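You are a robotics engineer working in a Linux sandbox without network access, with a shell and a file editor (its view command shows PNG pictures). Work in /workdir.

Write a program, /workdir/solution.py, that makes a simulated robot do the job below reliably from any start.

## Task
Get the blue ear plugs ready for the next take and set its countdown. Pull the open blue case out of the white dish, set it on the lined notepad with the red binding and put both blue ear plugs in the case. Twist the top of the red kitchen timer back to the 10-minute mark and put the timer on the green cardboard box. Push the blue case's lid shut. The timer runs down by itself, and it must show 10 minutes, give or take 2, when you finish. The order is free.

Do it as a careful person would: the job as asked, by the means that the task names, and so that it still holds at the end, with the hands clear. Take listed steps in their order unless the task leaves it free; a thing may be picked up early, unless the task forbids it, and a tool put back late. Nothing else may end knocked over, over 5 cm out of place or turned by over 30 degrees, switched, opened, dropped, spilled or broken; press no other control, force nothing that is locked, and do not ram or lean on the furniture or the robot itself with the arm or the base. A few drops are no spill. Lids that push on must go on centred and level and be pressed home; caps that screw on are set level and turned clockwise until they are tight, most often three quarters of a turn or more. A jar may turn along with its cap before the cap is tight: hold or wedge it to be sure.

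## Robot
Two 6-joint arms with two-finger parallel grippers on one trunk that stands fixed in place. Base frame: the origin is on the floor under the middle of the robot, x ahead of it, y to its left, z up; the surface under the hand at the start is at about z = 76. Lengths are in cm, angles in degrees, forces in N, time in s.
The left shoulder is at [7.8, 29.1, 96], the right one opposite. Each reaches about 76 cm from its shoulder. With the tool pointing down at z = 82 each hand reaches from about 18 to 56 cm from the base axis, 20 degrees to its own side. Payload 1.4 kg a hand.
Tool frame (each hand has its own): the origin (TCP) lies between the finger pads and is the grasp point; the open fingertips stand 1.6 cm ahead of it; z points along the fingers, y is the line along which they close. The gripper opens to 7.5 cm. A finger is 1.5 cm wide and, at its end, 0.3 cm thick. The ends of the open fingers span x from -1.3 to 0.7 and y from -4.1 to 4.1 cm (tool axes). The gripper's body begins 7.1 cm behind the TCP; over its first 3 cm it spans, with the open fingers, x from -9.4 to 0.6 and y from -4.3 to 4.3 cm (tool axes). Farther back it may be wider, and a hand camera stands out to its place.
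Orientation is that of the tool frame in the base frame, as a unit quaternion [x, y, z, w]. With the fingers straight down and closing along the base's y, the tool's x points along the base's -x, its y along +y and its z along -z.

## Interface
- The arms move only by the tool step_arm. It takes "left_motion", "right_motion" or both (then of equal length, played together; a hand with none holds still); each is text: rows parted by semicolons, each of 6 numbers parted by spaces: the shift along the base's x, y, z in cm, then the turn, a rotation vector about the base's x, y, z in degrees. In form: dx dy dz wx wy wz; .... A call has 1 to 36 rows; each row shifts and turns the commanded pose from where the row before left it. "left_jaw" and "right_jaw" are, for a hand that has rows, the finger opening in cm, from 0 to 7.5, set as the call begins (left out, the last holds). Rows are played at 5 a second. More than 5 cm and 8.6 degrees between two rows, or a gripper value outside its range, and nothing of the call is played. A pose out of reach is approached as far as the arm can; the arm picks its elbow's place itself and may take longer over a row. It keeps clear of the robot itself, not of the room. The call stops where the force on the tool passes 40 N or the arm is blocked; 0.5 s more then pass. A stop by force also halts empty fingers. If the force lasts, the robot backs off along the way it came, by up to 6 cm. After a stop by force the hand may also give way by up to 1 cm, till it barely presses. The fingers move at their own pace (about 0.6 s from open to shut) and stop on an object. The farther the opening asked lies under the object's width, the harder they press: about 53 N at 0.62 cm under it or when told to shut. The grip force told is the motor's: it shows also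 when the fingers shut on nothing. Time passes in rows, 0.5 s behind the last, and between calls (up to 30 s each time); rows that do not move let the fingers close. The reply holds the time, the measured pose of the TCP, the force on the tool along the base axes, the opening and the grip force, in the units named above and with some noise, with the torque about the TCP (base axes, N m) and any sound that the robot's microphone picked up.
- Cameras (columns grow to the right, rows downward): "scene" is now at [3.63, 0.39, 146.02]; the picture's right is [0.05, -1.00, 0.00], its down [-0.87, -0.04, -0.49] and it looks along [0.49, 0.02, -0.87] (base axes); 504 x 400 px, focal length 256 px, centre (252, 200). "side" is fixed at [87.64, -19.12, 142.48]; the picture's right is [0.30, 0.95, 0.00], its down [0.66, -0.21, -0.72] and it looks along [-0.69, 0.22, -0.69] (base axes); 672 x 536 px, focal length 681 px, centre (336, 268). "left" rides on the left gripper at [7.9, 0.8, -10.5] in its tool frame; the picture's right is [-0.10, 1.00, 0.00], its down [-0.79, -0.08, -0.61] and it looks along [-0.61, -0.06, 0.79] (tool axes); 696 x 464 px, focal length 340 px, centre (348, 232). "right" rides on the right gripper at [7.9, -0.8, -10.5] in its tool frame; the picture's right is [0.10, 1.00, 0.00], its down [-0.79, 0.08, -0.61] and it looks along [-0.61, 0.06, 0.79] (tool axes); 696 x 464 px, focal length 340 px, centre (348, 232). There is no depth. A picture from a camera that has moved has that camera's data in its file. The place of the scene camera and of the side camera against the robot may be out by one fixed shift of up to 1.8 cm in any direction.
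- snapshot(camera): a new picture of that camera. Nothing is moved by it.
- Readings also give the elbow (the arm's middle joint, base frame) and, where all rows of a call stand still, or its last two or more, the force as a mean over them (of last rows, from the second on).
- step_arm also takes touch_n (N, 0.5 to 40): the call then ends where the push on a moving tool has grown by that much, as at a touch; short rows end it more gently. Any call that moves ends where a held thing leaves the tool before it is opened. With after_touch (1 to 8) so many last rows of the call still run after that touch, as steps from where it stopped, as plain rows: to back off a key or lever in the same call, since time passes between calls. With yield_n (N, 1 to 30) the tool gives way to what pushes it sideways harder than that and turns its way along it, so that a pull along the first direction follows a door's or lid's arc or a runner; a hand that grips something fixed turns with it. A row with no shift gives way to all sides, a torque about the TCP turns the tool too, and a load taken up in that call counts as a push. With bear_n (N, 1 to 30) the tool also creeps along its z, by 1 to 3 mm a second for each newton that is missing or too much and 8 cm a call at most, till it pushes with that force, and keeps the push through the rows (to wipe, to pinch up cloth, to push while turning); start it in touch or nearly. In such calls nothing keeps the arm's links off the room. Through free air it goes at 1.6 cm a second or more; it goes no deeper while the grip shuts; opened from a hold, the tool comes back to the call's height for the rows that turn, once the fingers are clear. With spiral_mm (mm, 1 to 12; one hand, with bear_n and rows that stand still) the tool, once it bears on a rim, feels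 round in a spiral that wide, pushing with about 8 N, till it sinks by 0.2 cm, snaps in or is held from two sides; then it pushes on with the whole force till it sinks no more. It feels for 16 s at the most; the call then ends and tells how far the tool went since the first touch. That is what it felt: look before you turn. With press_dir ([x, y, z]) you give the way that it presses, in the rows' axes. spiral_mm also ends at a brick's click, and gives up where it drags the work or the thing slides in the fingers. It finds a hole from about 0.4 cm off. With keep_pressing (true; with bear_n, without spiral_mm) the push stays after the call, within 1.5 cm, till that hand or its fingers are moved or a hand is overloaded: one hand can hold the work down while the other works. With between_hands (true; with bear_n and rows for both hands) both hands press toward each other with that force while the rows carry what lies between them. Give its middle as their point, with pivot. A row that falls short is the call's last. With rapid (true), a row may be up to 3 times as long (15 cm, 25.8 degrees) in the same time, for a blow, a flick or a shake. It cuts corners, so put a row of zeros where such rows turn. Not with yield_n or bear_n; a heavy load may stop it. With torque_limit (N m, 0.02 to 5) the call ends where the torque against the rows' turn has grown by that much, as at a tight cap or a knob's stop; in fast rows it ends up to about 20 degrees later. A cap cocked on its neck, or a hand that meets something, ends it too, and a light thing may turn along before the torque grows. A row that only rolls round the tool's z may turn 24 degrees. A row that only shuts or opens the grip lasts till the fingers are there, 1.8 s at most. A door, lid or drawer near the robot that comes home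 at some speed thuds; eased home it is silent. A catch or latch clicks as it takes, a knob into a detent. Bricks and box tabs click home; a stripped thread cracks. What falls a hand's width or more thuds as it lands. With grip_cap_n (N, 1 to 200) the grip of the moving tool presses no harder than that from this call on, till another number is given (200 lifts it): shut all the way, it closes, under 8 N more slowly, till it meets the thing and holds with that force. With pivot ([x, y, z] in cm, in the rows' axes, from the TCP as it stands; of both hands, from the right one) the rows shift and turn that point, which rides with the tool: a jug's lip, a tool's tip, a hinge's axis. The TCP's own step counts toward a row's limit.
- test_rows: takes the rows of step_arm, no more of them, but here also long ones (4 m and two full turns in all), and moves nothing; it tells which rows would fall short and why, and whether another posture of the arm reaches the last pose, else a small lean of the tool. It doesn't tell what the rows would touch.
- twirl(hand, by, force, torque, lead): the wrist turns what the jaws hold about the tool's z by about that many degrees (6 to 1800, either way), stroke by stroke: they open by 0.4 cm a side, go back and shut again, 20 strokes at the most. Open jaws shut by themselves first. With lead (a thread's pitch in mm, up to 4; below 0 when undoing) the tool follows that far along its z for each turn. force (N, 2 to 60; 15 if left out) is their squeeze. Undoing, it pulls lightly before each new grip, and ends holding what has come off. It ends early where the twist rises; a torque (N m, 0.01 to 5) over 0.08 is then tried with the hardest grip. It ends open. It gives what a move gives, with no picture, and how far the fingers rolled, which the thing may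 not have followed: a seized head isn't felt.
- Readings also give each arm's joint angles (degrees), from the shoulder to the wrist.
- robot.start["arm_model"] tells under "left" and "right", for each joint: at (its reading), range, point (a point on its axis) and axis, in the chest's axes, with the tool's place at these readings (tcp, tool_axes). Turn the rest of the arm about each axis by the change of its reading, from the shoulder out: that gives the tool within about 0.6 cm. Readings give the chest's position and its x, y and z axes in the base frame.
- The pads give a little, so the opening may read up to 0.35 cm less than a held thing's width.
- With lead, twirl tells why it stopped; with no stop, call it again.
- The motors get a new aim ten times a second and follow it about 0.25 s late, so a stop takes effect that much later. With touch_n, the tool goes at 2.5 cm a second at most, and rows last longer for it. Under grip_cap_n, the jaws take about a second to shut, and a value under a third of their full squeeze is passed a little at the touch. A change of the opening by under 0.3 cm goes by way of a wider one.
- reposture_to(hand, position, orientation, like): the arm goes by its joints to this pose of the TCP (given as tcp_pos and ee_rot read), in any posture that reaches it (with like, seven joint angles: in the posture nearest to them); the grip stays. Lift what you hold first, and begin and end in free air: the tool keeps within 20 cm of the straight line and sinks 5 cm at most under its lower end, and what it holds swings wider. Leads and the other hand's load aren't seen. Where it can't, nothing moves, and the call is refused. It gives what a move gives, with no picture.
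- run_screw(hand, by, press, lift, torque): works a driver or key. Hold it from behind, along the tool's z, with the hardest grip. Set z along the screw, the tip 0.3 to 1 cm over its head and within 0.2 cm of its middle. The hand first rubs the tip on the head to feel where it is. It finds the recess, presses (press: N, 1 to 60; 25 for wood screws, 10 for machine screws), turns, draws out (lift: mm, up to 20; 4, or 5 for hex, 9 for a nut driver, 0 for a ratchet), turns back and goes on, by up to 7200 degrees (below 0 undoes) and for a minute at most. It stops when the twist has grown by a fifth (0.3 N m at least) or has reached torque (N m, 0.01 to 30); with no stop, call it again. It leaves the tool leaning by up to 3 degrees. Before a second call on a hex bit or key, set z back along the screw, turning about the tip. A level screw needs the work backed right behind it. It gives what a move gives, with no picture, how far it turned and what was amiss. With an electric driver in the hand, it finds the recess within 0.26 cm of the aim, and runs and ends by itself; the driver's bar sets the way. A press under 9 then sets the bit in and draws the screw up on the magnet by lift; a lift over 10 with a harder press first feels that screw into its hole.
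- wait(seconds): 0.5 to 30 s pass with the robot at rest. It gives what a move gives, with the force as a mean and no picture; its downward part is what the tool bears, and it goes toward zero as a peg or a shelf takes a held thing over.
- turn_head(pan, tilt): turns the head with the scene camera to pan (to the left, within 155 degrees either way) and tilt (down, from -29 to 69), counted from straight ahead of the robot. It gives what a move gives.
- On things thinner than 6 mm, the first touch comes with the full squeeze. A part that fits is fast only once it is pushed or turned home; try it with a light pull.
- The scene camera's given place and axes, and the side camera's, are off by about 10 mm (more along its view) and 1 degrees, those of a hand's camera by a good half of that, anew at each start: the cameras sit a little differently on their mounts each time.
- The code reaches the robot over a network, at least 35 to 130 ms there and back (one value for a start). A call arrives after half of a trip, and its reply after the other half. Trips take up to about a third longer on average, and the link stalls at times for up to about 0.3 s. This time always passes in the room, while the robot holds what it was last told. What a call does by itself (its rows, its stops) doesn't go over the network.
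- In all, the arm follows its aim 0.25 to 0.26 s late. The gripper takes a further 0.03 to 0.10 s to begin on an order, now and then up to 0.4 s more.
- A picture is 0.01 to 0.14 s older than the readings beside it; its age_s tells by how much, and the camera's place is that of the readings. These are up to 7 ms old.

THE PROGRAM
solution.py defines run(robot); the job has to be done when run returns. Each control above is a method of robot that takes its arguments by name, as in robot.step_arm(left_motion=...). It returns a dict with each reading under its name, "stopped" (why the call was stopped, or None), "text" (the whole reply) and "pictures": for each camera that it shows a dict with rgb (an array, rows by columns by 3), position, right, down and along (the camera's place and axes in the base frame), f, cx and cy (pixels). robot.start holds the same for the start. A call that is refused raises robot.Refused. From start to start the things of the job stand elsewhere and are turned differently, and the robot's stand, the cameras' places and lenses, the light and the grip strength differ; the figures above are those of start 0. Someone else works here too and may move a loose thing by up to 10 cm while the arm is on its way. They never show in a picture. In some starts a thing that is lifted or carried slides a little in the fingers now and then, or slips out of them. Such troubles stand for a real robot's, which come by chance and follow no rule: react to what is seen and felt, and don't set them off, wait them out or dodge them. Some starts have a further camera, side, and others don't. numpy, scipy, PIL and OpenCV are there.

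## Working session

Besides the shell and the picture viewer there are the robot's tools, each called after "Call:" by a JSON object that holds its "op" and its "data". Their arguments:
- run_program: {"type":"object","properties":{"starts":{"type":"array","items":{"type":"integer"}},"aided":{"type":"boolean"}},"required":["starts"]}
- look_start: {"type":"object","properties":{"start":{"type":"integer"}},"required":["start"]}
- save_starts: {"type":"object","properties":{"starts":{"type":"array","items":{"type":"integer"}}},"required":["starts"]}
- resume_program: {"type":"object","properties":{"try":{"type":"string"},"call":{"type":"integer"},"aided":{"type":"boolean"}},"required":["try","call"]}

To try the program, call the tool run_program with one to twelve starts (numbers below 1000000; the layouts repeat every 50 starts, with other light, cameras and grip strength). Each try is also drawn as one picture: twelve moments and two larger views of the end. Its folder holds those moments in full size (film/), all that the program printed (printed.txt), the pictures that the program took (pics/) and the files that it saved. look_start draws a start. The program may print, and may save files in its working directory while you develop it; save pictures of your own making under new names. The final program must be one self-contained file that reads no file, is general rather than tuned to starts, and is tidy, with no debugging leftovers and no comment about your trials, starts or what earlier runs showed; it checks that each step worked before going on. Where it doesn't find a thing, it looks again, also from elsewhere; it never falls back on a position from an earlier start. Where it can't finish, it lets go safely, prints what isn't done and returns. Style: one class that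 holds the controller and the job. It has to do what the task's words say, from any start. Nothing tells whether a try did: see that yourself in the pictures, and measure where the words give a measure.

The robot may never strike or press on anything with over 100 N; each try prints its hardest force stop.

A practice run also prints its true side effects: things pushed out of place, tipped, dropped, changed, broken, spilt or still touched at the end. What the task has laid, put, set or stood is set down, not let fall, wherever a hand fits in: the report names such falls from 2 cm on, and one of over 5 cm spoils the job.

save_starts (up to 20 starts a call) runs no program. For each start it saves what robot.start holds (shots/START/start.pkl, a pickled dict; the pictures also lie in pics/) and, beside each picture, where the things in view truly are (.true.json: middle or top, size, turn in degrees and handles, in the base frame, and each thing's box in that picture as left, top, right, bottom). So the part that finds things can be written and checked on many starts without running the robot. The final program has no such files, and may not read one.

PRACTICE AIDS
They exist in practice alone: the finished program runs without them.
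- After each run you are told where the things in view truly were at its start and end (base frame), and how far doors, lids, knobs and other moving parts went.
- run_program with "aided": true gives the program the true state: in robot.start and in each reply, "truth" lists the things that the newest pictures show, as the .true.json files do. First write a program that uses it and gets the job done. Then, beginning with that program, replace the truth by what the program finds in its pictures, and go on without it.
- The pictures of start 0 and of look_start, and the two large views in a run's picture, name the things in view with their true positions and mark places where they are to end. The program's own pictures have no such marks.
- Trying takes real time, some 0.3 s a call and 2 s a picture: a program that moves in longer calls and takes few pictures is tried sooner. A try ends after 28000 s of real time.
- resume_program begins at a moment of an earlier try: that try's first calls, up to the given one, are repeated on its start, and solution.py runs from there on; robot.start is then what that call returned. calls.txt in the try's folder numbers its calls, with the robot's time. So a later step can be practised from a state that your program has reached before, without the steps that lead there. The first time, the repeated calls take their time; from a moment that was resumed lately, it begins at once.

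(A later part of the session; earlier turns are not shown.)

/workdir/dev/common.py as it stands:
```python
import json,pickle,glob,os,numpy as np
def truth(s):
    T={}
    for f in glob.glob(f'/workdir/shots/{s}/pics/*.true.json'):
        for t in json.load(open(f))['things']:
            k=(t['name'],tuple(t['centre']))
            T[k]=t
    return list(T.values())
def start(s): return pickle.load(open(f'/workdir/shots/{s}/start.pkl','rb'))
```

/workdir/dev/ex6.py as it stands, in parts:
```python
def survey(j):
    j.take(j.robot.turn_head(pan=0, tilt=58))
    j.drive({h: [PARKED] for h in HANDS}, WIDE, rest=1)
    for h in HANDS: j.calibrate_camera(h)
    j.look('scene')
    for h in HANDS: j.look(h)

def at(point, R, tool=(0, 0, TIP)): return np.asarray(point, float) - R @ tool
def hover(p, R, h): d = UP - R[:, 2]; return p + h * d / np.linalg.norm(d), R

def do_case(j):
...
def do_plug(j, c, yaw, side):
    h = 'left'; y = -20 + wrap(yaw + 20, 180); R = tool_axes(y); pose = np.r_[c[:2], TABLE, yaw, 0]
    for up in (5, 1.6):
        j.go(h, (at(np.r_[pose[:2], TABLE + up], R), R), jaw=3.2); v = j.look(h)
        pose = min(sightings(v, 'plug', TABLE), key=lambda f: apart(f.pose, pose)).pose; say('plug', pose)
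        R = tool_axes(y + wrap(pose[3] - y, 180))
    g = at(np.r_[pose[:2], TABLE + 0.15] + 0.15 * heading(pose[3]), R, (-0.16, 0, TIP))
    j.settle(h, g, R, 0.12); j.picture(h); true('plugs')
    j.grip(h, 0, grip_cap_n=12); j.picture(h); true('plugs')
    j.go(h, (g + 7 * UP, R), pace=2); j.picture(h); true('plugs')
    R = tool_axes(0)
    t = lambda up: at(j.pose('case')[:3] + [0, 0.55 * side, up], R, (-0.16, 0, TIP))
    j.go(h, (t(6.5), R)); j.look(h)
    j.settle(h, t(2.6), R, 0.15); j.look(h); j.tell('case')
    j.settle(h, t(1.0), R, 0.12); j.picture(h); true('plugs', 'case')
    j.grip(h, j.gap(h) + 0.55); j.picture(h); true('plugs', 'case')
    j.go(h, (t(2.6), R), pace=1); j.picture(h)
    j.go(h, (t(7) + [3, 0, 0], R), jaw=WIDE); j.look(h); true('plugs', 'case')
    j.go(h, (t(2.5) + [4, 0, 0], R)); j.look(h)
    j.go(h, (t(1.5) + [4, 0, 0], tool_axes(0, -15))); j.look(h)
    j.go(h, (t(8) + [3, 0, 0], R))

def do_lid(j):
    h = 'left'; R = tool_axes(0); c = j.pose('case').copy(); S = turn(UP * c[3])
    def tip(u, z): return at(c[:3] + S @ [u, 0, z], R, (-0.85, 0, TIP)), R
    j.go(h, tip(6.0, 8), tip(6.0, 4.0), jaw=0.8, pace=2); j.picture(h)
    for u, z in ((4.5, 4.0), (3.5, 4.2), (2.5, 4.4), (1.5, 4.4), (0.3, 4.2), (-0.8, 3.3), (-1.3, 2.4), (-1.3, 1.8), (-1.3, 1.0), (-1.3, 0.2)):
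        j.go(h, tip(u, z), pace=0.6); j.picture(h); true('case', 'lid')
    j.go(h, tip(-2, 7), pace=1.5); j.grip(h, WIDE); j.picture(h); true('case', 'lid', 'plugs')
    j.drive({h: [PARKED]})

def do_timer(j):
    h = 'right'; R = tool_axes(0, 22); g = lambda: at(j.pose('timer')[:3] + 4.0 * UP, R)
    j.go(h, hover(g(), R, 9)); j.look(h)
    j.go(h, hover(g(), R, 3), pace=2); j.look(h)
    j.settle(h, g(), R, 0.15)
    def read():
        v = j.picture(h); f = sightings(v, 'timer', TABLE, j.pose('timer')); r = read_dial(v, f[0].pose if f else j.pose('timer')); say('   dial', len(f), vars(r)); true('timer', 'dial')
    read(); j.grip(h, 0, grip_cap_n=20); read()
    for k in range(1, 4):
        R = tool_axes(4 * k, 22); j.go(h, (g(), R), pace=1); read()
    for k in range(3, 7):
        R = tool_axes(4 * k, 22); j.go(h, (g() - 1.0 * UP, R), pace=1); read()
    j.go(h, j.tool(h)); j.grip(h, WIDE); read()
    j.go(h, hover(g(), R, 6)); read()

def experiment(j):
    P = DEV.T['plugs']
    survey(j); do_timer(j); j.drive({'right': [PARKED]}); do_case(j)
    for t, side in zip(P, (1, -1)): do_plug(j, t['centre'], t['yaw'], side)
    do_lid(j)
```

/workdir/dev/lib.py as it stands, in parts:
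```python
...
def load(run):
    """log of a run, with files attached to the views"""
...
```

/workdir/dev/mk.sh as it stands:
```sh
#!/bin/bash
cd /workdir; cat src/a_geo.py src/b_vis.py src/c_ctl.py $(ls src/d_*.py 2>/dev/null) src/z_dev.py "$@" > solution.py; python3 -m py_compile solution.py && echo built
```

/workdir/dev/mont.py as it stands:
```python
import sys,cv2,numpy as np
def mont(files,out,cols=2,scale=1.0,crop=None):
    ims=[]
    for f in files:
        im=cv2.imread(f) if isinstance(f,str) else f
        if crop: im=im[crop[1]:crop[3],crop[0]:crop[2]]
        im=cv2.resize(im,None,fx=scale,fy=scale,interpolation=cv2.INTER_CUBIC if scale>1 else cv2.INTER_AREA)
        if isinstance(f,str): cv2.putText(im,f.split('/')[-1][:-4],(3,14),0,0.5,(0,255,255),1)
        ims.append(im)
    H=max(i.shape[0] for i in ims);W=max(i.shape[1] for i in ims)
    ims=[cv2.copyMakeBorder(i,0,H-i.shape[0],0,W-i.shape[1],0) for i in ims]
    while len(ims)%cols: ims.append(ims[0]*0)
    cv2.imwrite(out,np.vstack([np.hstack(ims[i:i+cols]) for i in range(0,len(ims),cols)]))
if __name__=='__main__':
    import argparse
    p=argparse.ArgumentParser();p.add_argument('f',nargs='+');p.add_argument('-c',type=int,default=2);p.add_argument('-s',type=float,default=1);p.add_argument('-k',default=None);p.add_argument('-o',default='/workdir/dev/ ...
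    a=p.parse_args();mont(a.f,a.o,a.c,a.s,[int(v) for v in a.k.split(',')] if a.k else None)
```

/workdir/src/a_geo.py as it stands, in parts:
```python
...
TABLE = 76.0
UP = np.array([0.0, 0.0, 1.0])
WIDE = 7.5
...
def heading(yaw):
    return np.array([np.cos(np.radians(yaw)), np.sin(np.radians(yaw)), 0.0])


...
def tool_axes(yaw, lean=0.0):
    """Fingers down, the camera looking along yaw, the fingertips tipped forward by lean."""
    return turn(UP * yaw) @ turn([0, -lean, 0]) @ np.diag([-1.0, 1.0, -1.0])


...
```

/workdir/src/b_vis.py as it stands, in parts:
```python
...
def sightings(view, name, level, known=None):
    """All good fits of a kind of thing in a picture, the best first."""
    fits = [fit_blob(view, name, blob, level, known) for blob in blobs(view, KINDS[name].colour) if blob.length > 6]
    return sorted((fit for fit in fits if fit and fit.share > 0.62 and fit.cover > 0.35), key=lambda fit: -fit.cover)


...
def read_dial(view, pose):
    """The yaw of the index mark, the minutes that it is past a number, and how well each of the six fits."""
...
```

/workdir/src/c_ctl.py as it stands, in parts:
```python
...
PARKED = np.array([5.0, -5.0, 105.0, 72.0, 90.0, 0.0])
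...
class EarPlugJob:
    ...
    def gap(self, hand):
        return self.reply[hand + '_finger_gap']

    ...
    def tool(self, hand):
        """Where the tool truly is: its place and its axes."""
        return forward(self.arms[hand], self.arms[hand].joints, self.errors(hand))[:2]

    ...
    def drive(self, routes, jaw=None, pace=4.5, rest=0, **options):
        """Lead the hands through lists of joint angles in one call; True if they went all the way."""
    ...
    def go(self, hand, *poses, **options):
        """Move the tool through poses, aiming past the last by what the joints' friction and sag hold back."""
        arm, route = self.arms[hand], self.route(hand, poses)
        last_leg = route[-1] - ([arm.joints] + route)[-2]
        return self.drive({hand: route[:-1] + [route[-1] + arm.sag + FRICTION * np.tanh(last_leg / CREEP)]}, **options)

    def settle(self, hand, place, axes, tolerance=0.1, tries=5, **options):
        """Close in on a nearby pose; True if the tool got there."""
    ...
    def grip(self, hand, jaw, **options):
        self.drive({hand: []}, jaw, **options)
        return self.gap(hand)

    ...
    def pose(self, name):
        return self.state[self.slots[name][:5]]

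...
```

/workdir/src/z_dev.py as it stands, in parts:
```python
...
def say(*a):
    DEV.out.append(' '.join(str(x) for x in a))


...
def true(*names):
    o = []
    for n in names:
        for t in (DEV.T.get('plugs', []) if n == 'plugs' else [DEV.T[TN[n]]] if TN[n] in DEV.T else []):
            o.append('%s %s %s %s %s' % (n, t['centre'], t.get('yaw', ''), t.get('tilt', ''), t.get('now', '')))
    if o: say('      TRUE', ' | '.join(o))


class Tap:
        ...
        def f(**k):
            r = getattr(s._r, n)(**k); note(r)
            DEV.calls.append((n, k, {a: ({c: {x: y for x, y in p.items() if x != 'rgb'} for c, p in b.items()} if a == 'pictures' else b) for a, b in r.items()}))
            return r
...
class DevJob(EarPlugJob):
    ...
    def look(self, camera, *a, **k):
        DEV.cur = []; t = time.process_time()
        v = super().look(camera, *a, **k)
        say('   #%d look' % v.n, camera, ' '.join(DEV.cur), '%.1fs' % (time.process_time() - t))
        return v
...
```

```bash
cd /workdir; sed 's/  */ /g; s/\b0\././g' runs/011*/out.txt | cut -c1-210
```

```text
#2 t=3.1 l [29.96 27.99 99.35] y-5 l8 e [ .19 .07 -.21] F [3.3, -1.3, 1.2] gap 7.5 .0 
#2 t=3.1 r [ 29.7 -28.11 99.6 ] y5 l8 e [-.08 -.19 .04] F [3.3, .6, 2.0] gap 7.5 .0 
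 #5 look scene not(1) box(0) tim(0) dis(0) cas(0) .1s
 #6 look left not(3) box(1) .1s
 #7 look right not(2) tim(2) cas(3) .3s
#8 t=7.0 r [ 32.47 -10.4 90.33] y0 l22 e [-.17 .06 .5 ] F [-.8, -2.8, .7] gap 7.5 .2 
 #9 look right not(2) box(4) tim(1) cas(2) .3s
#10 t=8.8 r [ 33.8 -10.66 84.35] y-0 l22 e [.06 .09 .41] F [-.3, .7, 2.0] gap 7.5 .1 
 #11 look right box(1) tim(1) cas(2) .3s
#12 t=10.5 r [ 34.31 -10.62 81.47] y-0 l22 e [.1 .21 .48] F [-.6, .9, 2.1] gap 7.5 .1 
 settle [-.09 -.02 -.01]
 dial 1 {'mark': np.float64(179.0), 'past': np.float64(7.25), 'q': np.float64(.9163178841664326), 'tens': array([.5 , 1.2 , .7 , .43, .42, .25])}
 TRUE timer [36.0, -10.0, 77.7] -90.0 0 | dial [36.0, -10.0, 80.8] 103.2
#14 t=12.4 r [ 34.27 -10.62 81.35] y0 l21 e [.06 .21 .36] F [-3.0, -1.4, 1.5] gap 6.14 16.1 
 dial 1 {'mark': np.float64(179.0), 'past': np.float64(7.25), 'q': np.float64(.9041513950346888), 'tens': array([.49, 1.2 , .73, .41, .39, .25])}
 TRUE timer [36.0, -10.0, 77.7] -90.0 0 | dial [36.0, -10.0, 80.8] 103.0
#16 t=13.4 r [ 34.34 -10.61 81.42] y4 l22 e [-.17 .05 -.35] F [2.3, 2.5, -.9] gap 6.14 16.8 
 dial 1 {'mark': np.float64(181.0), 'past': np.float64(6.916666666666668), 'q': np.float64(.856442657877197), 'tens': array([.48, 1.16, .73, .41, .41, .25])}
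 TRUE timer [36.0, -10.0, 77.7] -88.0 0 | dial [36.0, -10.0, 80.8] 101.3
#18 t=14.3 r [ 34.34 -10.63 81.41] y8 l22 e [-.18 .07 -.36] F [3.5, 4.2, -.4] gap 6.14 16.5 
 dial 1 {'mark': np.float64(183.0), 'past': np.float64(6.583333333333332), 'q': np.float64(.8843917926208296), 'tens': array([.49, 1.19, .73, .42, .4 , .23])}
 TRUE timer [36.0, -9.9, 77.7] -86.0 0 | dial [36.0, -9.9, 80.8] 98.9
#20 t=15.3 r [ 34.33 -10.71 81.42] y12 l22 e [-.2 .04 -.35] F [1.8, 1.5, -1.3] gap 6.14 16.4 
 dial 1 {'mark': np.float64(186.0), 'past': np.float64(6.416666666666668), 'q': np.float64(.8899350833168421), 'tens': array([.5 , 1.18, .71, .42, .41, .24])}
 TRUE timer [36.0, -10.0, 77.7] -83.0 0 | dial [36.0, -10.0, 80.8] 97.9
#22 t=16.4 r [ 34.32 -10.73 81.26] y12 l22 e [.08 .22 1.26] F [-3.3, -2.3, 8.0] gap 6.14 16.0 
 dial 1 {'mark': np.float64(185.5), 'past': np.float64(6.333333333333332), 'q': np.float64(.9116335616602275), 'tens': array([.52, 1.24, .75, .45, .4 , .24])}
 TRUE timer [36.0, -10.0, 77.7] -83.0 0 | dial [36.0, -10.0, 80.8] 97.8
#24 t=17.4 r [ 34.52 -10.68 81.26] y16 l22 e [.27 .31 1.27] F [-3.3, -.2, 8.4] gap 6.14 16.5 
 dial 1 {'mark': np.float64(189.0), 'past': np.float64(6.166666666666668), 'q': np.float64(.916585731697869), 'tens': array([.48, 1.21, .73, .42, .39, .24])}
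 TRUE timer [36.2, -9.9, 77.7] -80.0 0 | dial [36.2, -9.9, 80.8] 96.8
#26 t=18.3 r [ 34.65 -10.66 81.27] y20 l23 e [.39 .37 1.29] F [-1.6, -.2, 6.9] gap 6.14 16.3 
 dial 1 {'mark': np.float64(191.0), 'past': np.float64(5.916666666666666), 'q': np.float64(.9162016042181033), 'tens': array([.5 , 1.22, .73, .42, .39, .24])}
 TRUE timer [36.3, -9.8, 77.7] -78.0 0 | dial [36.3, -9.8, 80.8] 95.3
#28 t=19.3 r [ 34.69 -10.69 81.28] y24 l22 e [.41 .37 1.29] F [-.7, 1.9, 7.7] gap 6.14 16.7 
 dial 1 {'mark': np.float64(191.0), 'past': np.float64(5.25), 'q': np.float64(.921963172419739), 'tens': array([.51, 1.25, .76, .44, .4 , .23])}
 TRUE timer [36.3, -9.8, 77.7] -78.0 0 | dial [36.3, -9.8, 80.8] 91.1
#30 t=20.3 r [ 34.67 -10.63 81.33] y24 l22 e [-.04 .06 .05] F [-.4, -.7, -.3] gap 6.14 16.1 
#31 t=21.2 r [ 34.66 -10.62 81.32] y24 l22 e [-.05 .07 .04] F [-.3, -.2, .2] gap 7.5 .0 
 dial 1 {'mark': np.float64(191.0), 'past': np.float64(5.166666666666666), 'q': np.float64(.9071542946953929), 'tens': array([.51, 1.26, .77, .43, .41, .25])}
 TRUE timer [36.3, -9.8, 77.7] -78.0 0 | dial [36.3, -9.8, 80.8] 90.9
#33 t=22.4 r [ 33.44 -11.27 87.56] y24 l22 e [-.1 -.14 -.31] F [.6, -1.2, -3.3] gap 7.5 .1 
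 dial 1 {'mark': np.float64(191.0), 'past': np.float64(5.083333333333334), 'q': np.float64(.8921298404806906), 'tens': array([.38, .75, .45, .31, .25, .19])}
 TRUE timer [36.3, -9.8, 77.7] -78.0 0 | dial [36.3, -9.8, 80.8] 90.8
#35 t=24.2 r [ 28.38 -28.56 99.55] y4 l5 e [ .01 -.07 -.16] F [2.8, .8, -.3] gap 7.5 .1 
#36 t=26.2 l [47.34 13.54 86.64] y-10 l22 e [-.2 .16 .24] F [-7.5, 3.2, .2] gap 5.4 .1 
 #37 look left dis(4) cas(2) .2s
#38 t=27.9 l [48.63 13.47 80.8 ] y-10 l22 e [ .11 -.06 .59] F [-.4, -.9, 2.0] gap 5.4 .0 
 #39 look left cas(12) .2s
 EST case [ 49.3 13.32 76.78 178.54 120.45]
#40 t=29.3 l [48.56 13.47 78.9 ] y-10 l22 e [ .1 -.16 .65] F [.7, -1.2, 2.0] gap 5.4 .1 
 settle [-.15 .05 .03]
 #41 look left dis(0) cas(1) .2s
#42 t=31.5 l [48.52 13.4 78.72] y-10 l22 e [ .04 -.23 .49] F [.4, .3, 1.9] gap 3.74 15.4 
 TRUE case [50.0, 14.0, 77.6] -90.0 0 | lid [46.7, 14.0, 80.1] 120.0
#44 t=32.8 l [48.4 13.53 81.22] y-10 l22 e [-.35 .28 -.93] F [6.2, -2.3, -2.3] gap 3.72 15.1 
 #45 look left dis(1) .1s
 TRUE case [49.8, 14.1, 80.0] -89.0 0 | lid [46.5, 14.1, 82.5] 120.0
#46 t=35.2 l [34.74 5.92 81.49] y-10 l22 e [ .02 .22 -.29] F [1.9, -2.8, -.9] gap 3.72 15.5 
 #47 look left not(6) box(0) tim(5) dis(5) .2s
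 TRUE case [36.2, 6.6, 80.0] -89.0 0 | lid [32.9, 6.6, 82.5] 120.1
#48 t=37.2 l [34.66 5.91 78.57] y-10 l22 e [ .25 -.08 .79] F [-1.0, 2.4, 3.9] gap 3.72 15.0 
down [-.01 .02 -.1 ]
 TRUE case [36.2, 6.3, 77.5] -89.0 0 | lid [32.9, 6.2, 80.0] 120.1
#50 t=38.1 l [34.74 5.96 78.56] y-10 l22 e [ .05 .07 -.01] F [.5, -1.4, -.1] gap 5.43 .1 
#51 t=39.7 l [33.3 6.34 86.4 ] y-10 l22 e [-.06 .34 -.56] F [1.0, -.6, -2.5] gap 5.43 .1 
 #52 look left not(0) box(0) tim(6) dis(0) cas(0) .4s
 TRUE case [36.2, 6.3, 77.5] -89.0 0 | lid [32.9, 6.2, 80.0] 120.1
 EST case [ 35.34 5.85 76.68 179.2 119.88]
#53 t=42.2 l [35.02 26.19 82.63] y-50 l-0 e [.38 .07 .44] F [-2.5, -1.2, .7] gap 3.33 .2 
 #54 look left .1s
plug [ 33.85 25.73 75.88 128.57 -3.57]
#55 t=43.8 l [33.74 25.87 79.18] y-51 l-0 e [.17 .18 .37] F [.0, .4, 1.4] gap 3.63 .1 
 #56 look left .1s
plug [ 33.85 25.58 75.87 128.63 -3.34]
#57 t=45.5 l [33.66 25.89 77.78] y-52 l0 e [.29 .07 .44] F [1.5, .4, -.8] gap 3.31 .0 
 settle [.01 .07 .03]
 TRUE plugs [35.0, 26.0, 76.6] 130.0 7 | plugs [22.1, 15.2, 76.6] 173.0 7 
#59 t=48.0 l [33.61 25.94 77.75] y-52 l-0 e [.24 .12 .4 ] F [.9, .7, .7] gap .67 24.2 
 TRUE plugs [35.0, 26.1, 76.6] 130.0 8 | plugs [22.1, 15.2, 76.6] 173.0 7 
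#61 t=49.6 l [33.72 25.81 84.85] y-51 l-0 e [-.17 .17 -.32] F [2.1, .2, -2.6] gap .65 23.5 
 TRUE plugs [34.9, 26.0, 83.7] 130.0 8 | plugs [22.1, 15.2, 76.6] 173.0 7 
#63 t=51.7 l [35.27 6.43 84.71] y0 l-0 e [.18 .15 .23] F [-6.7, 5.2, -.5] gap .65 23.4 
 #64 look left not(1) box(1) tim(14) dis(1) cas(0) .3s
#65 t=53.7 l [35.15 6.39 80.9 ] y0 l-0 e [ .29 -.1 .54] F [3.1, -1.7, .6] gap .65 22.6 
 settle [.06 .01 .01]
 #66 look left not(1) box(1) cas(0) .3s
 EST case [ 35.27 5.81 76.69 179.68 120.14]
#67 t=55.0 l [35.17 6.39 79.61] y0 l0 e [ .32 -.08 .85] F [.3, -.4, 6.1] gap .65 23.2 
 settle [.06 .03 .33]
#68 t=55.8 l [35.15 6.37 79.63] y0 l0 e [ .31 -.05 .92] F [.6, -.8, 3.8] gap .65 23.5 
 settle [.05 .01 .34]
#69 t=56.6 l [35.17 6.36 79.61] y0 l0 e [ .33 -.08 .97] F [2.8, -1.4, 5.7] gap .65 23.1 
 settle [ .07 -. .32]
#70 t=57.4 l [35.17 6.36 79.6 ] y0 l0 e [ .35 -.08 1.03] F [2.3, -2.3, 4.9] gap .65 24.0 
 settle [ .07 -. .31]
#71 t=58.2 l [35.17 6.34 79.58] y0 l0 e [ .35 -.1 1.06] F [-.9, .5, 3.7] gap .65 23.0 
 settle [ .06 -.02 .29]
 TRUE plugs [36.6, 6.8, 78.4] -178.0 9 | plugs [22.1, 15.2, 76.6] 173.0 7 | case [36.4, 6.3, 77.6] -89.0 4 
#73 t=59.3 l [35.14 6.37 79.23] y0 l0 e [ .33 -.07 .71] F [-.7, 1.1, 2.1] gap 1.16 .0 
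 TRUE plugs [36.7, 6.8, 77.4] -178.0 13 | plugs [22.1, 15.2, 76.6] 173.0 7 | case [36.5, 6.4, 77.5] -89.0 0 
#75 t=60.6 l [35.03 6.5 80.4 ] y-0 l-0 e [-.23 .35 -.69] F [-.8, .0, -2.3] gap 1.16 .1 
#77 t=61.6 l [38.16 6.4 84.78] y0 l-0 e [ .03 -.03 .18] F [-6.4, 3.6, .2] gap 7.5 .0 
 #78 look left not(3) box(1) cas(4) .3s
 TRUE plugs [36.5, 7.0, 77.4] -175.0 19 | plugs [22.1, 15.2, 76.6] 173.0 7 | case [36.3, 6.7, 77.5] -86.0 0 
#79 t=63.0 l [39.06 6.37 80.37] y0 l0 e [ .11 -.23 .51] F [-1.2, .2, 2.2] gap 7.5 .1 
 #80 look left not(0) box(1) cas(9) .2s
#81 t=64.2 l [39.12 6.44 79.36] y0 l-15 e [ .06 -.09 .31] F [-9.0, 4.2, .9] gap 7.5 .0 
 #82 look left not(1) cas(4) .2s
#83 t=65.6 l [38.04 6.39 86.14] y-0 l0 e [-.13 .07 -.09] F [-2.4, 1.2, -.2] gap 7.5 .0 
#84 t=68.5 l [21.88 15.12 82.42] y-7 l0 e [-.22 -.07 -.08] F [-1.6, 2.7, -.5] gap 3.31 .0 
 #85 look left not(8) tim(18) .2s
plug [ 21.49 14.7 75.96 172.26 -4.3 ]
#86 t=70.1 l [21.11 14.68 78.95] y-7 l-0 e [ .02 -.14 .25] F [1.5, -.3, 1.3] gap 3.48 .1 
 #87 look left not(1) .2s
Traceback (most recent call last):
 File "solution.py", line 720, in run
 experiment(job)
 ~~~~~~~~~~^^^^^
 File "solution.py", line 804, in experiment
 for t, side in zip(P, (1, -1)): do_plug(j, t['centre'], t['yaw'], side)
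 ~~~~~~~^^^^^^^^^^^^^^^^^^^^^^^^^^^^^^^^
 File "solution.py", line 759, in do_plug
 pose = min(sightings(v, 'plug', TABLE), key=lambda f: apart(f.pose, pose)).pose; say('plug', pose)
 ~~~^^^^^^^^^^^^^^^^^^^^^^^^^^^^^^^^^^^^^^^^^^^^^^^^^^^^^^^^^^^^^^^^
ValueError: min() iterable argument is empty
```

```bash
cd /workdir/dev; cat > see.py <<'EOF'
from lib import *
# see.py run cols scale crop n n n
L=load(sys.argv[1]);k=[int(x) for x in sys.argv[4].split(',')] if ',' in sys.argv[4] else None;s=float(sys.argv[3]);ims=[]
for n in map(int,sys.argv[5:]):
    im=cv2.imread(L['files'][n])
    if k: im=im[k[1]:k[3],k[0]:k[2]]
    im=cv2.resize(im,None,fx=s,fy=s,interpolation=cv2.INTER_CUBIC if s>1 else cv2.INTER_AREA);cv2.putText(im,'#%d'%n,(3,14),0,0.5,(0,255,255),1);ims.append(im)
mont(ims,'m.png',int(sys.argv[2]))
EOF
python3 see.py 011 4 1.5 220,40,490,310 56 58 60 62 64 66 72 74 76 78 80 82 85 87 41 49
```

```text
(no output)
```

View /workdir/dev/m.png

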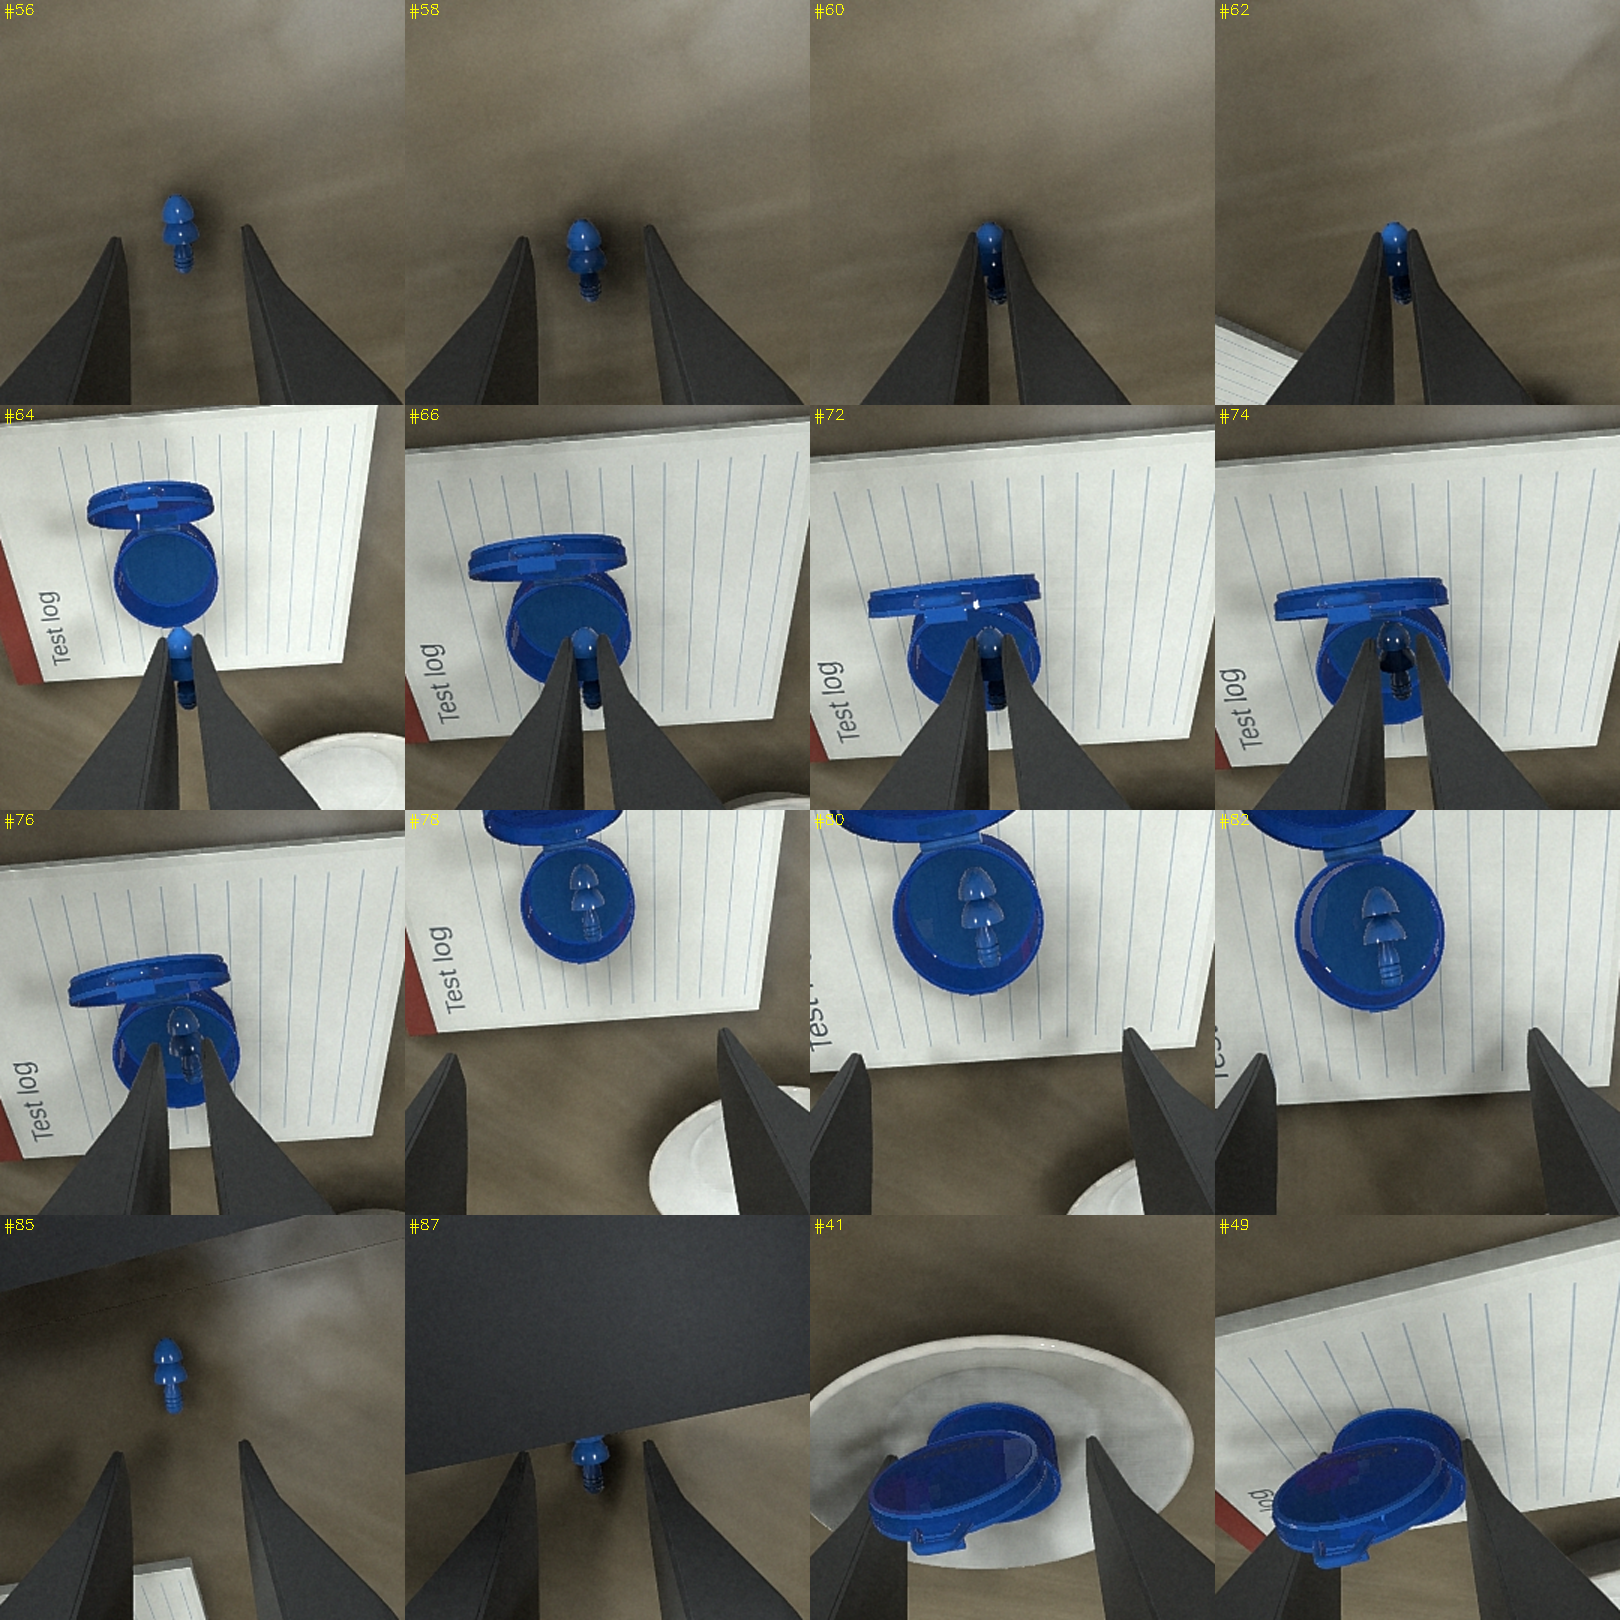

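```bash
cd /workdir; python3 - <<'EOF'
p='dev/ex6.py';s=open(p).read()
s=s.replace("for up in (5, 1.6):","for up in (5, 3.5):").replace("R), R), jaw=3.2); v","R), R), jaw=3.2 if up == 5 else None); v")
s=s.replace("0.15 * heading(pose[3])","0.1 * heading(pose[3])").replace("grip_cap_n=12","grip_cap_n=6").replace("j.gap(h) + 0.55","1.45").replace("0.55 * side","0.5 * side").replace("t(1.0), R, 0.12)","t(1.2), R, 0.12, 2)")
s=s.replace("    j.go(h, (t(1.5) + [4, 0, 0], tool_axes(0, -15))); j.look(h)\n","")
a=s.index("def do_timer");b=s.index("def experiment")
s=s[:a]+'''def do_timer(j):
    h = 'right'; R = tool_axes(0, 22); g = lambda: at(j.pose('timer')[:3] + 4.0 * UP, R)
    j.go(h, hover(g(), R, 9)); j.look(h)
    def read():
        v = j.look(h); f = sightings(v, 'timer', TABLE, j.pose('timer')); r = read_dial(v, f[0].pose if f else j.pose('timer')); say('   dial', len(f), r.mark, r.past); true('timer', 'dial')
    for lean, press, y0, y1 in ((22, 2.5, -15, 15), (22, 2.5, 15, -15), (0, 2.5, -15, 15), (0, 1.2, 15, -15), (22, 'b', -15, 15), (0, 'b', 15, -15)):
        say('TEST', lean, press, y0, y1)
        R = tool_axes(y0, lean); j.go(h, hover(g(), R, 3), pace=2); j.look(h)
        j.settle(h, g(), R, 0.15); j.grip(h, 0, grip_cap_n=35); read()
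        if press == 'b':
            j.go(h, *[(at(j.pose('timer')[:3] + 4.0 * UP, tool_axes(y, lean)), tool_axes(y, lean)) for y in [y0] * 5 + list(np.linspace(y0, y1, 9))], bear_n=15, press_dir=[0, 0, -1]); read()
            j.arms[h].aim = j.arms[h].joints
        else:
            j.go(h, (g() - press * UP, R), pace=1); true('timer', 'dial')
            j.go(h, *[(at(j.pose('timer')[:3] + (4.0 - press) * UP, tool_axes(y, lean)), tool_axes(y, lean)) for y in np.linspace(y0, y1, 9)]); read()
        j.go(h, j.tool(h)); j.grip(h, WIDE); read()
    j.go(h, hover(g(), R, 6))

'''+s[b:]
s=s.replace("survey(j); do_timer(j); j.drive({'right': [PARKED]}); do_case(j)","survey(j); do_case(j)").replace("    do_lid(j)\n","    do_lid(j); do_timer(j)\n")
open(p,'w').write(s)
EOF
dev/mk.sh dev/ex6.py; cat > dev/o.sh <<'EOF'
#!/bin/bash
sed 's/  */ /g; s/\b0\././g; s/np.float64//g; s/\[ /[/g; s/ \]/]/g; s/,//g' /workdir/runs/$1*/out.txt | cut -c1-${2:-170}
EOF
chmod +x dev/o.sh
```

```text
built
```

Call:
{"op": "run_program", "data": {"starts": [22], "aided": true}}

```text
start 22: the program ran to its end; ended at 157 s after 176 calls; force stops 0; side effects: blue case was dropped, not set down; ear plug case was let fall 6 cm into its place; picture: runs/012_start22/film.png
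truly, at the start (base frame, cm): ear plug case middle [50.0, 14.0, 77.6], turned -90.0 degrees; test log pad middle [36.3, 6.3, 76.3], turned 179.0 degrees; two-flange ear plug middle [35.0, 26.0, 76.6], turned 130.0 degrees; two-flange ear plug middle [22.1, 15.2, 76.6], turned 173.0 degrees; dial middle [36.0, -10.0, 80.8], turned to 104.2 degrees (shut 0.0, open 355.0); kitchen timer middle [36.0, -10.0, 77.7], turned -90.0 degrees; large ear plug box middle [51.3, -14.4, 77.3], turned -167.0 degrees; ear plug case lid middle [46.7, 14.0, 80.1], turned to 120.0 degrees (shut 0.0, open 170.0); drying dish middle [50.0, 14.0, 77.2], turned -90.0 degrees; table tripod middle [50.1, -37.7, 94.2], turned -90.0 degrees; pocket camera middle [50.0, -40.1, 109.4], turned -112.0 degrees; camera swivel arm middle [50.6, -38.5, 114.3], turned to -0.0 degrees (shut -90.0, open 90.0); camera head middle [50.3, -39.5, 114.6], turned to -0.0 degrees (shut -45.0, open 45.0); mobile phone middle [45.3, -45.4, 108.4], turned -112.0 degrees; camera cable middle [61.4, -33.1, 89.2]; right mouse button middle [64.8, -20.4, 78.5], slid to -0.0 (shut 0.0, open 0.1)
truly, at the end (base frame, cm): ear plug case middle [44.9, 6.3, 76.8], turned -91.0 degrees; test log pad middle [36.3, 6.3, 76.3], turned 179.0 degrees; two-flange ear plug middle [44.7, 7.0, 76.7], turned 176.0 degrees; two-flange ear plug middle [45.2, 6.1, 76.7], turned -173.0 degrees; dial middle [41.7, -9.1, 80.8], turned to 50.8 degrees (shut 0.0, open 355.0); kitchen timer middle [41.7, -9.1, 77.7], turned -130.0 degrees; large ear plug box middle [51.3, -14.4, 77.3], turned -167.0 degrees; ear plug case lid middle [40.8, 6.4, 77.7], turned to 170.0 degrees (shut 0.0, open 170.0); drying dish middle [50.0, 14.0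, 77.2], turned -90.0 degrees; right mouse button middle [64.8, -20.4, 78.5], slid to -0.0 (shut 0.0, open 0.1); mouse wheel middle [65.5, -21.6, 78.4], turned to -0.0 degrees (shut 0.0, open 360.0); left mouse button middle [66.6, -22.6, 78.5], slid to -0.0 (shut 0.0, open 0.1); computer mouse middle [67.4, -20.1, 77.7], turned -141.0 degrees; laptop power plug middle [66.3, -26.8, 83.8], turned -154.0 degrees; camera cable middle [61.4, -33.1, 89.2]; table tripod middle [50.1, -37.7, 94.2], turned -90.0 degrees
truly, parts that move: dial turns from 0 (shut) to 355 (open) degrees: 104.2 at the start, 49 to 104.2 on the way, 50.8 at the end; ear plug case lid turns from 0 (shut) to 170 (open) degrees: 120 at the start, 120 to 170 on the way, 170 at the end; camera swivel arm turns from -90 (shut) to 90 (open) degrees: -0 at the start, -0 to -0 on the way, -0 at the end; camera head turns from -45 (shut) to 45 (open) degrees: -0 at the start, -0 to -0 on the way, -0 at the end; right mouse button slides from 0 (shut) to 1 (open) mm: -0 at the start, -0 to -0 on the way, -0 at the end; mouse wheel turns from 0 (shut) to 360 (open) degrees: -0 at the start, -0 to -0 on the way, -0 at the end; ear plug case lid turns from 0 (shut) to 170 (open) degrees: 120 at the start, 120 to 120 on the way, 120 at the end; ear plug case lid turns from 0 (shut) to 170 (open) degrees: 26 at the start, 26 to 26 on the way, 26 at the end
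```

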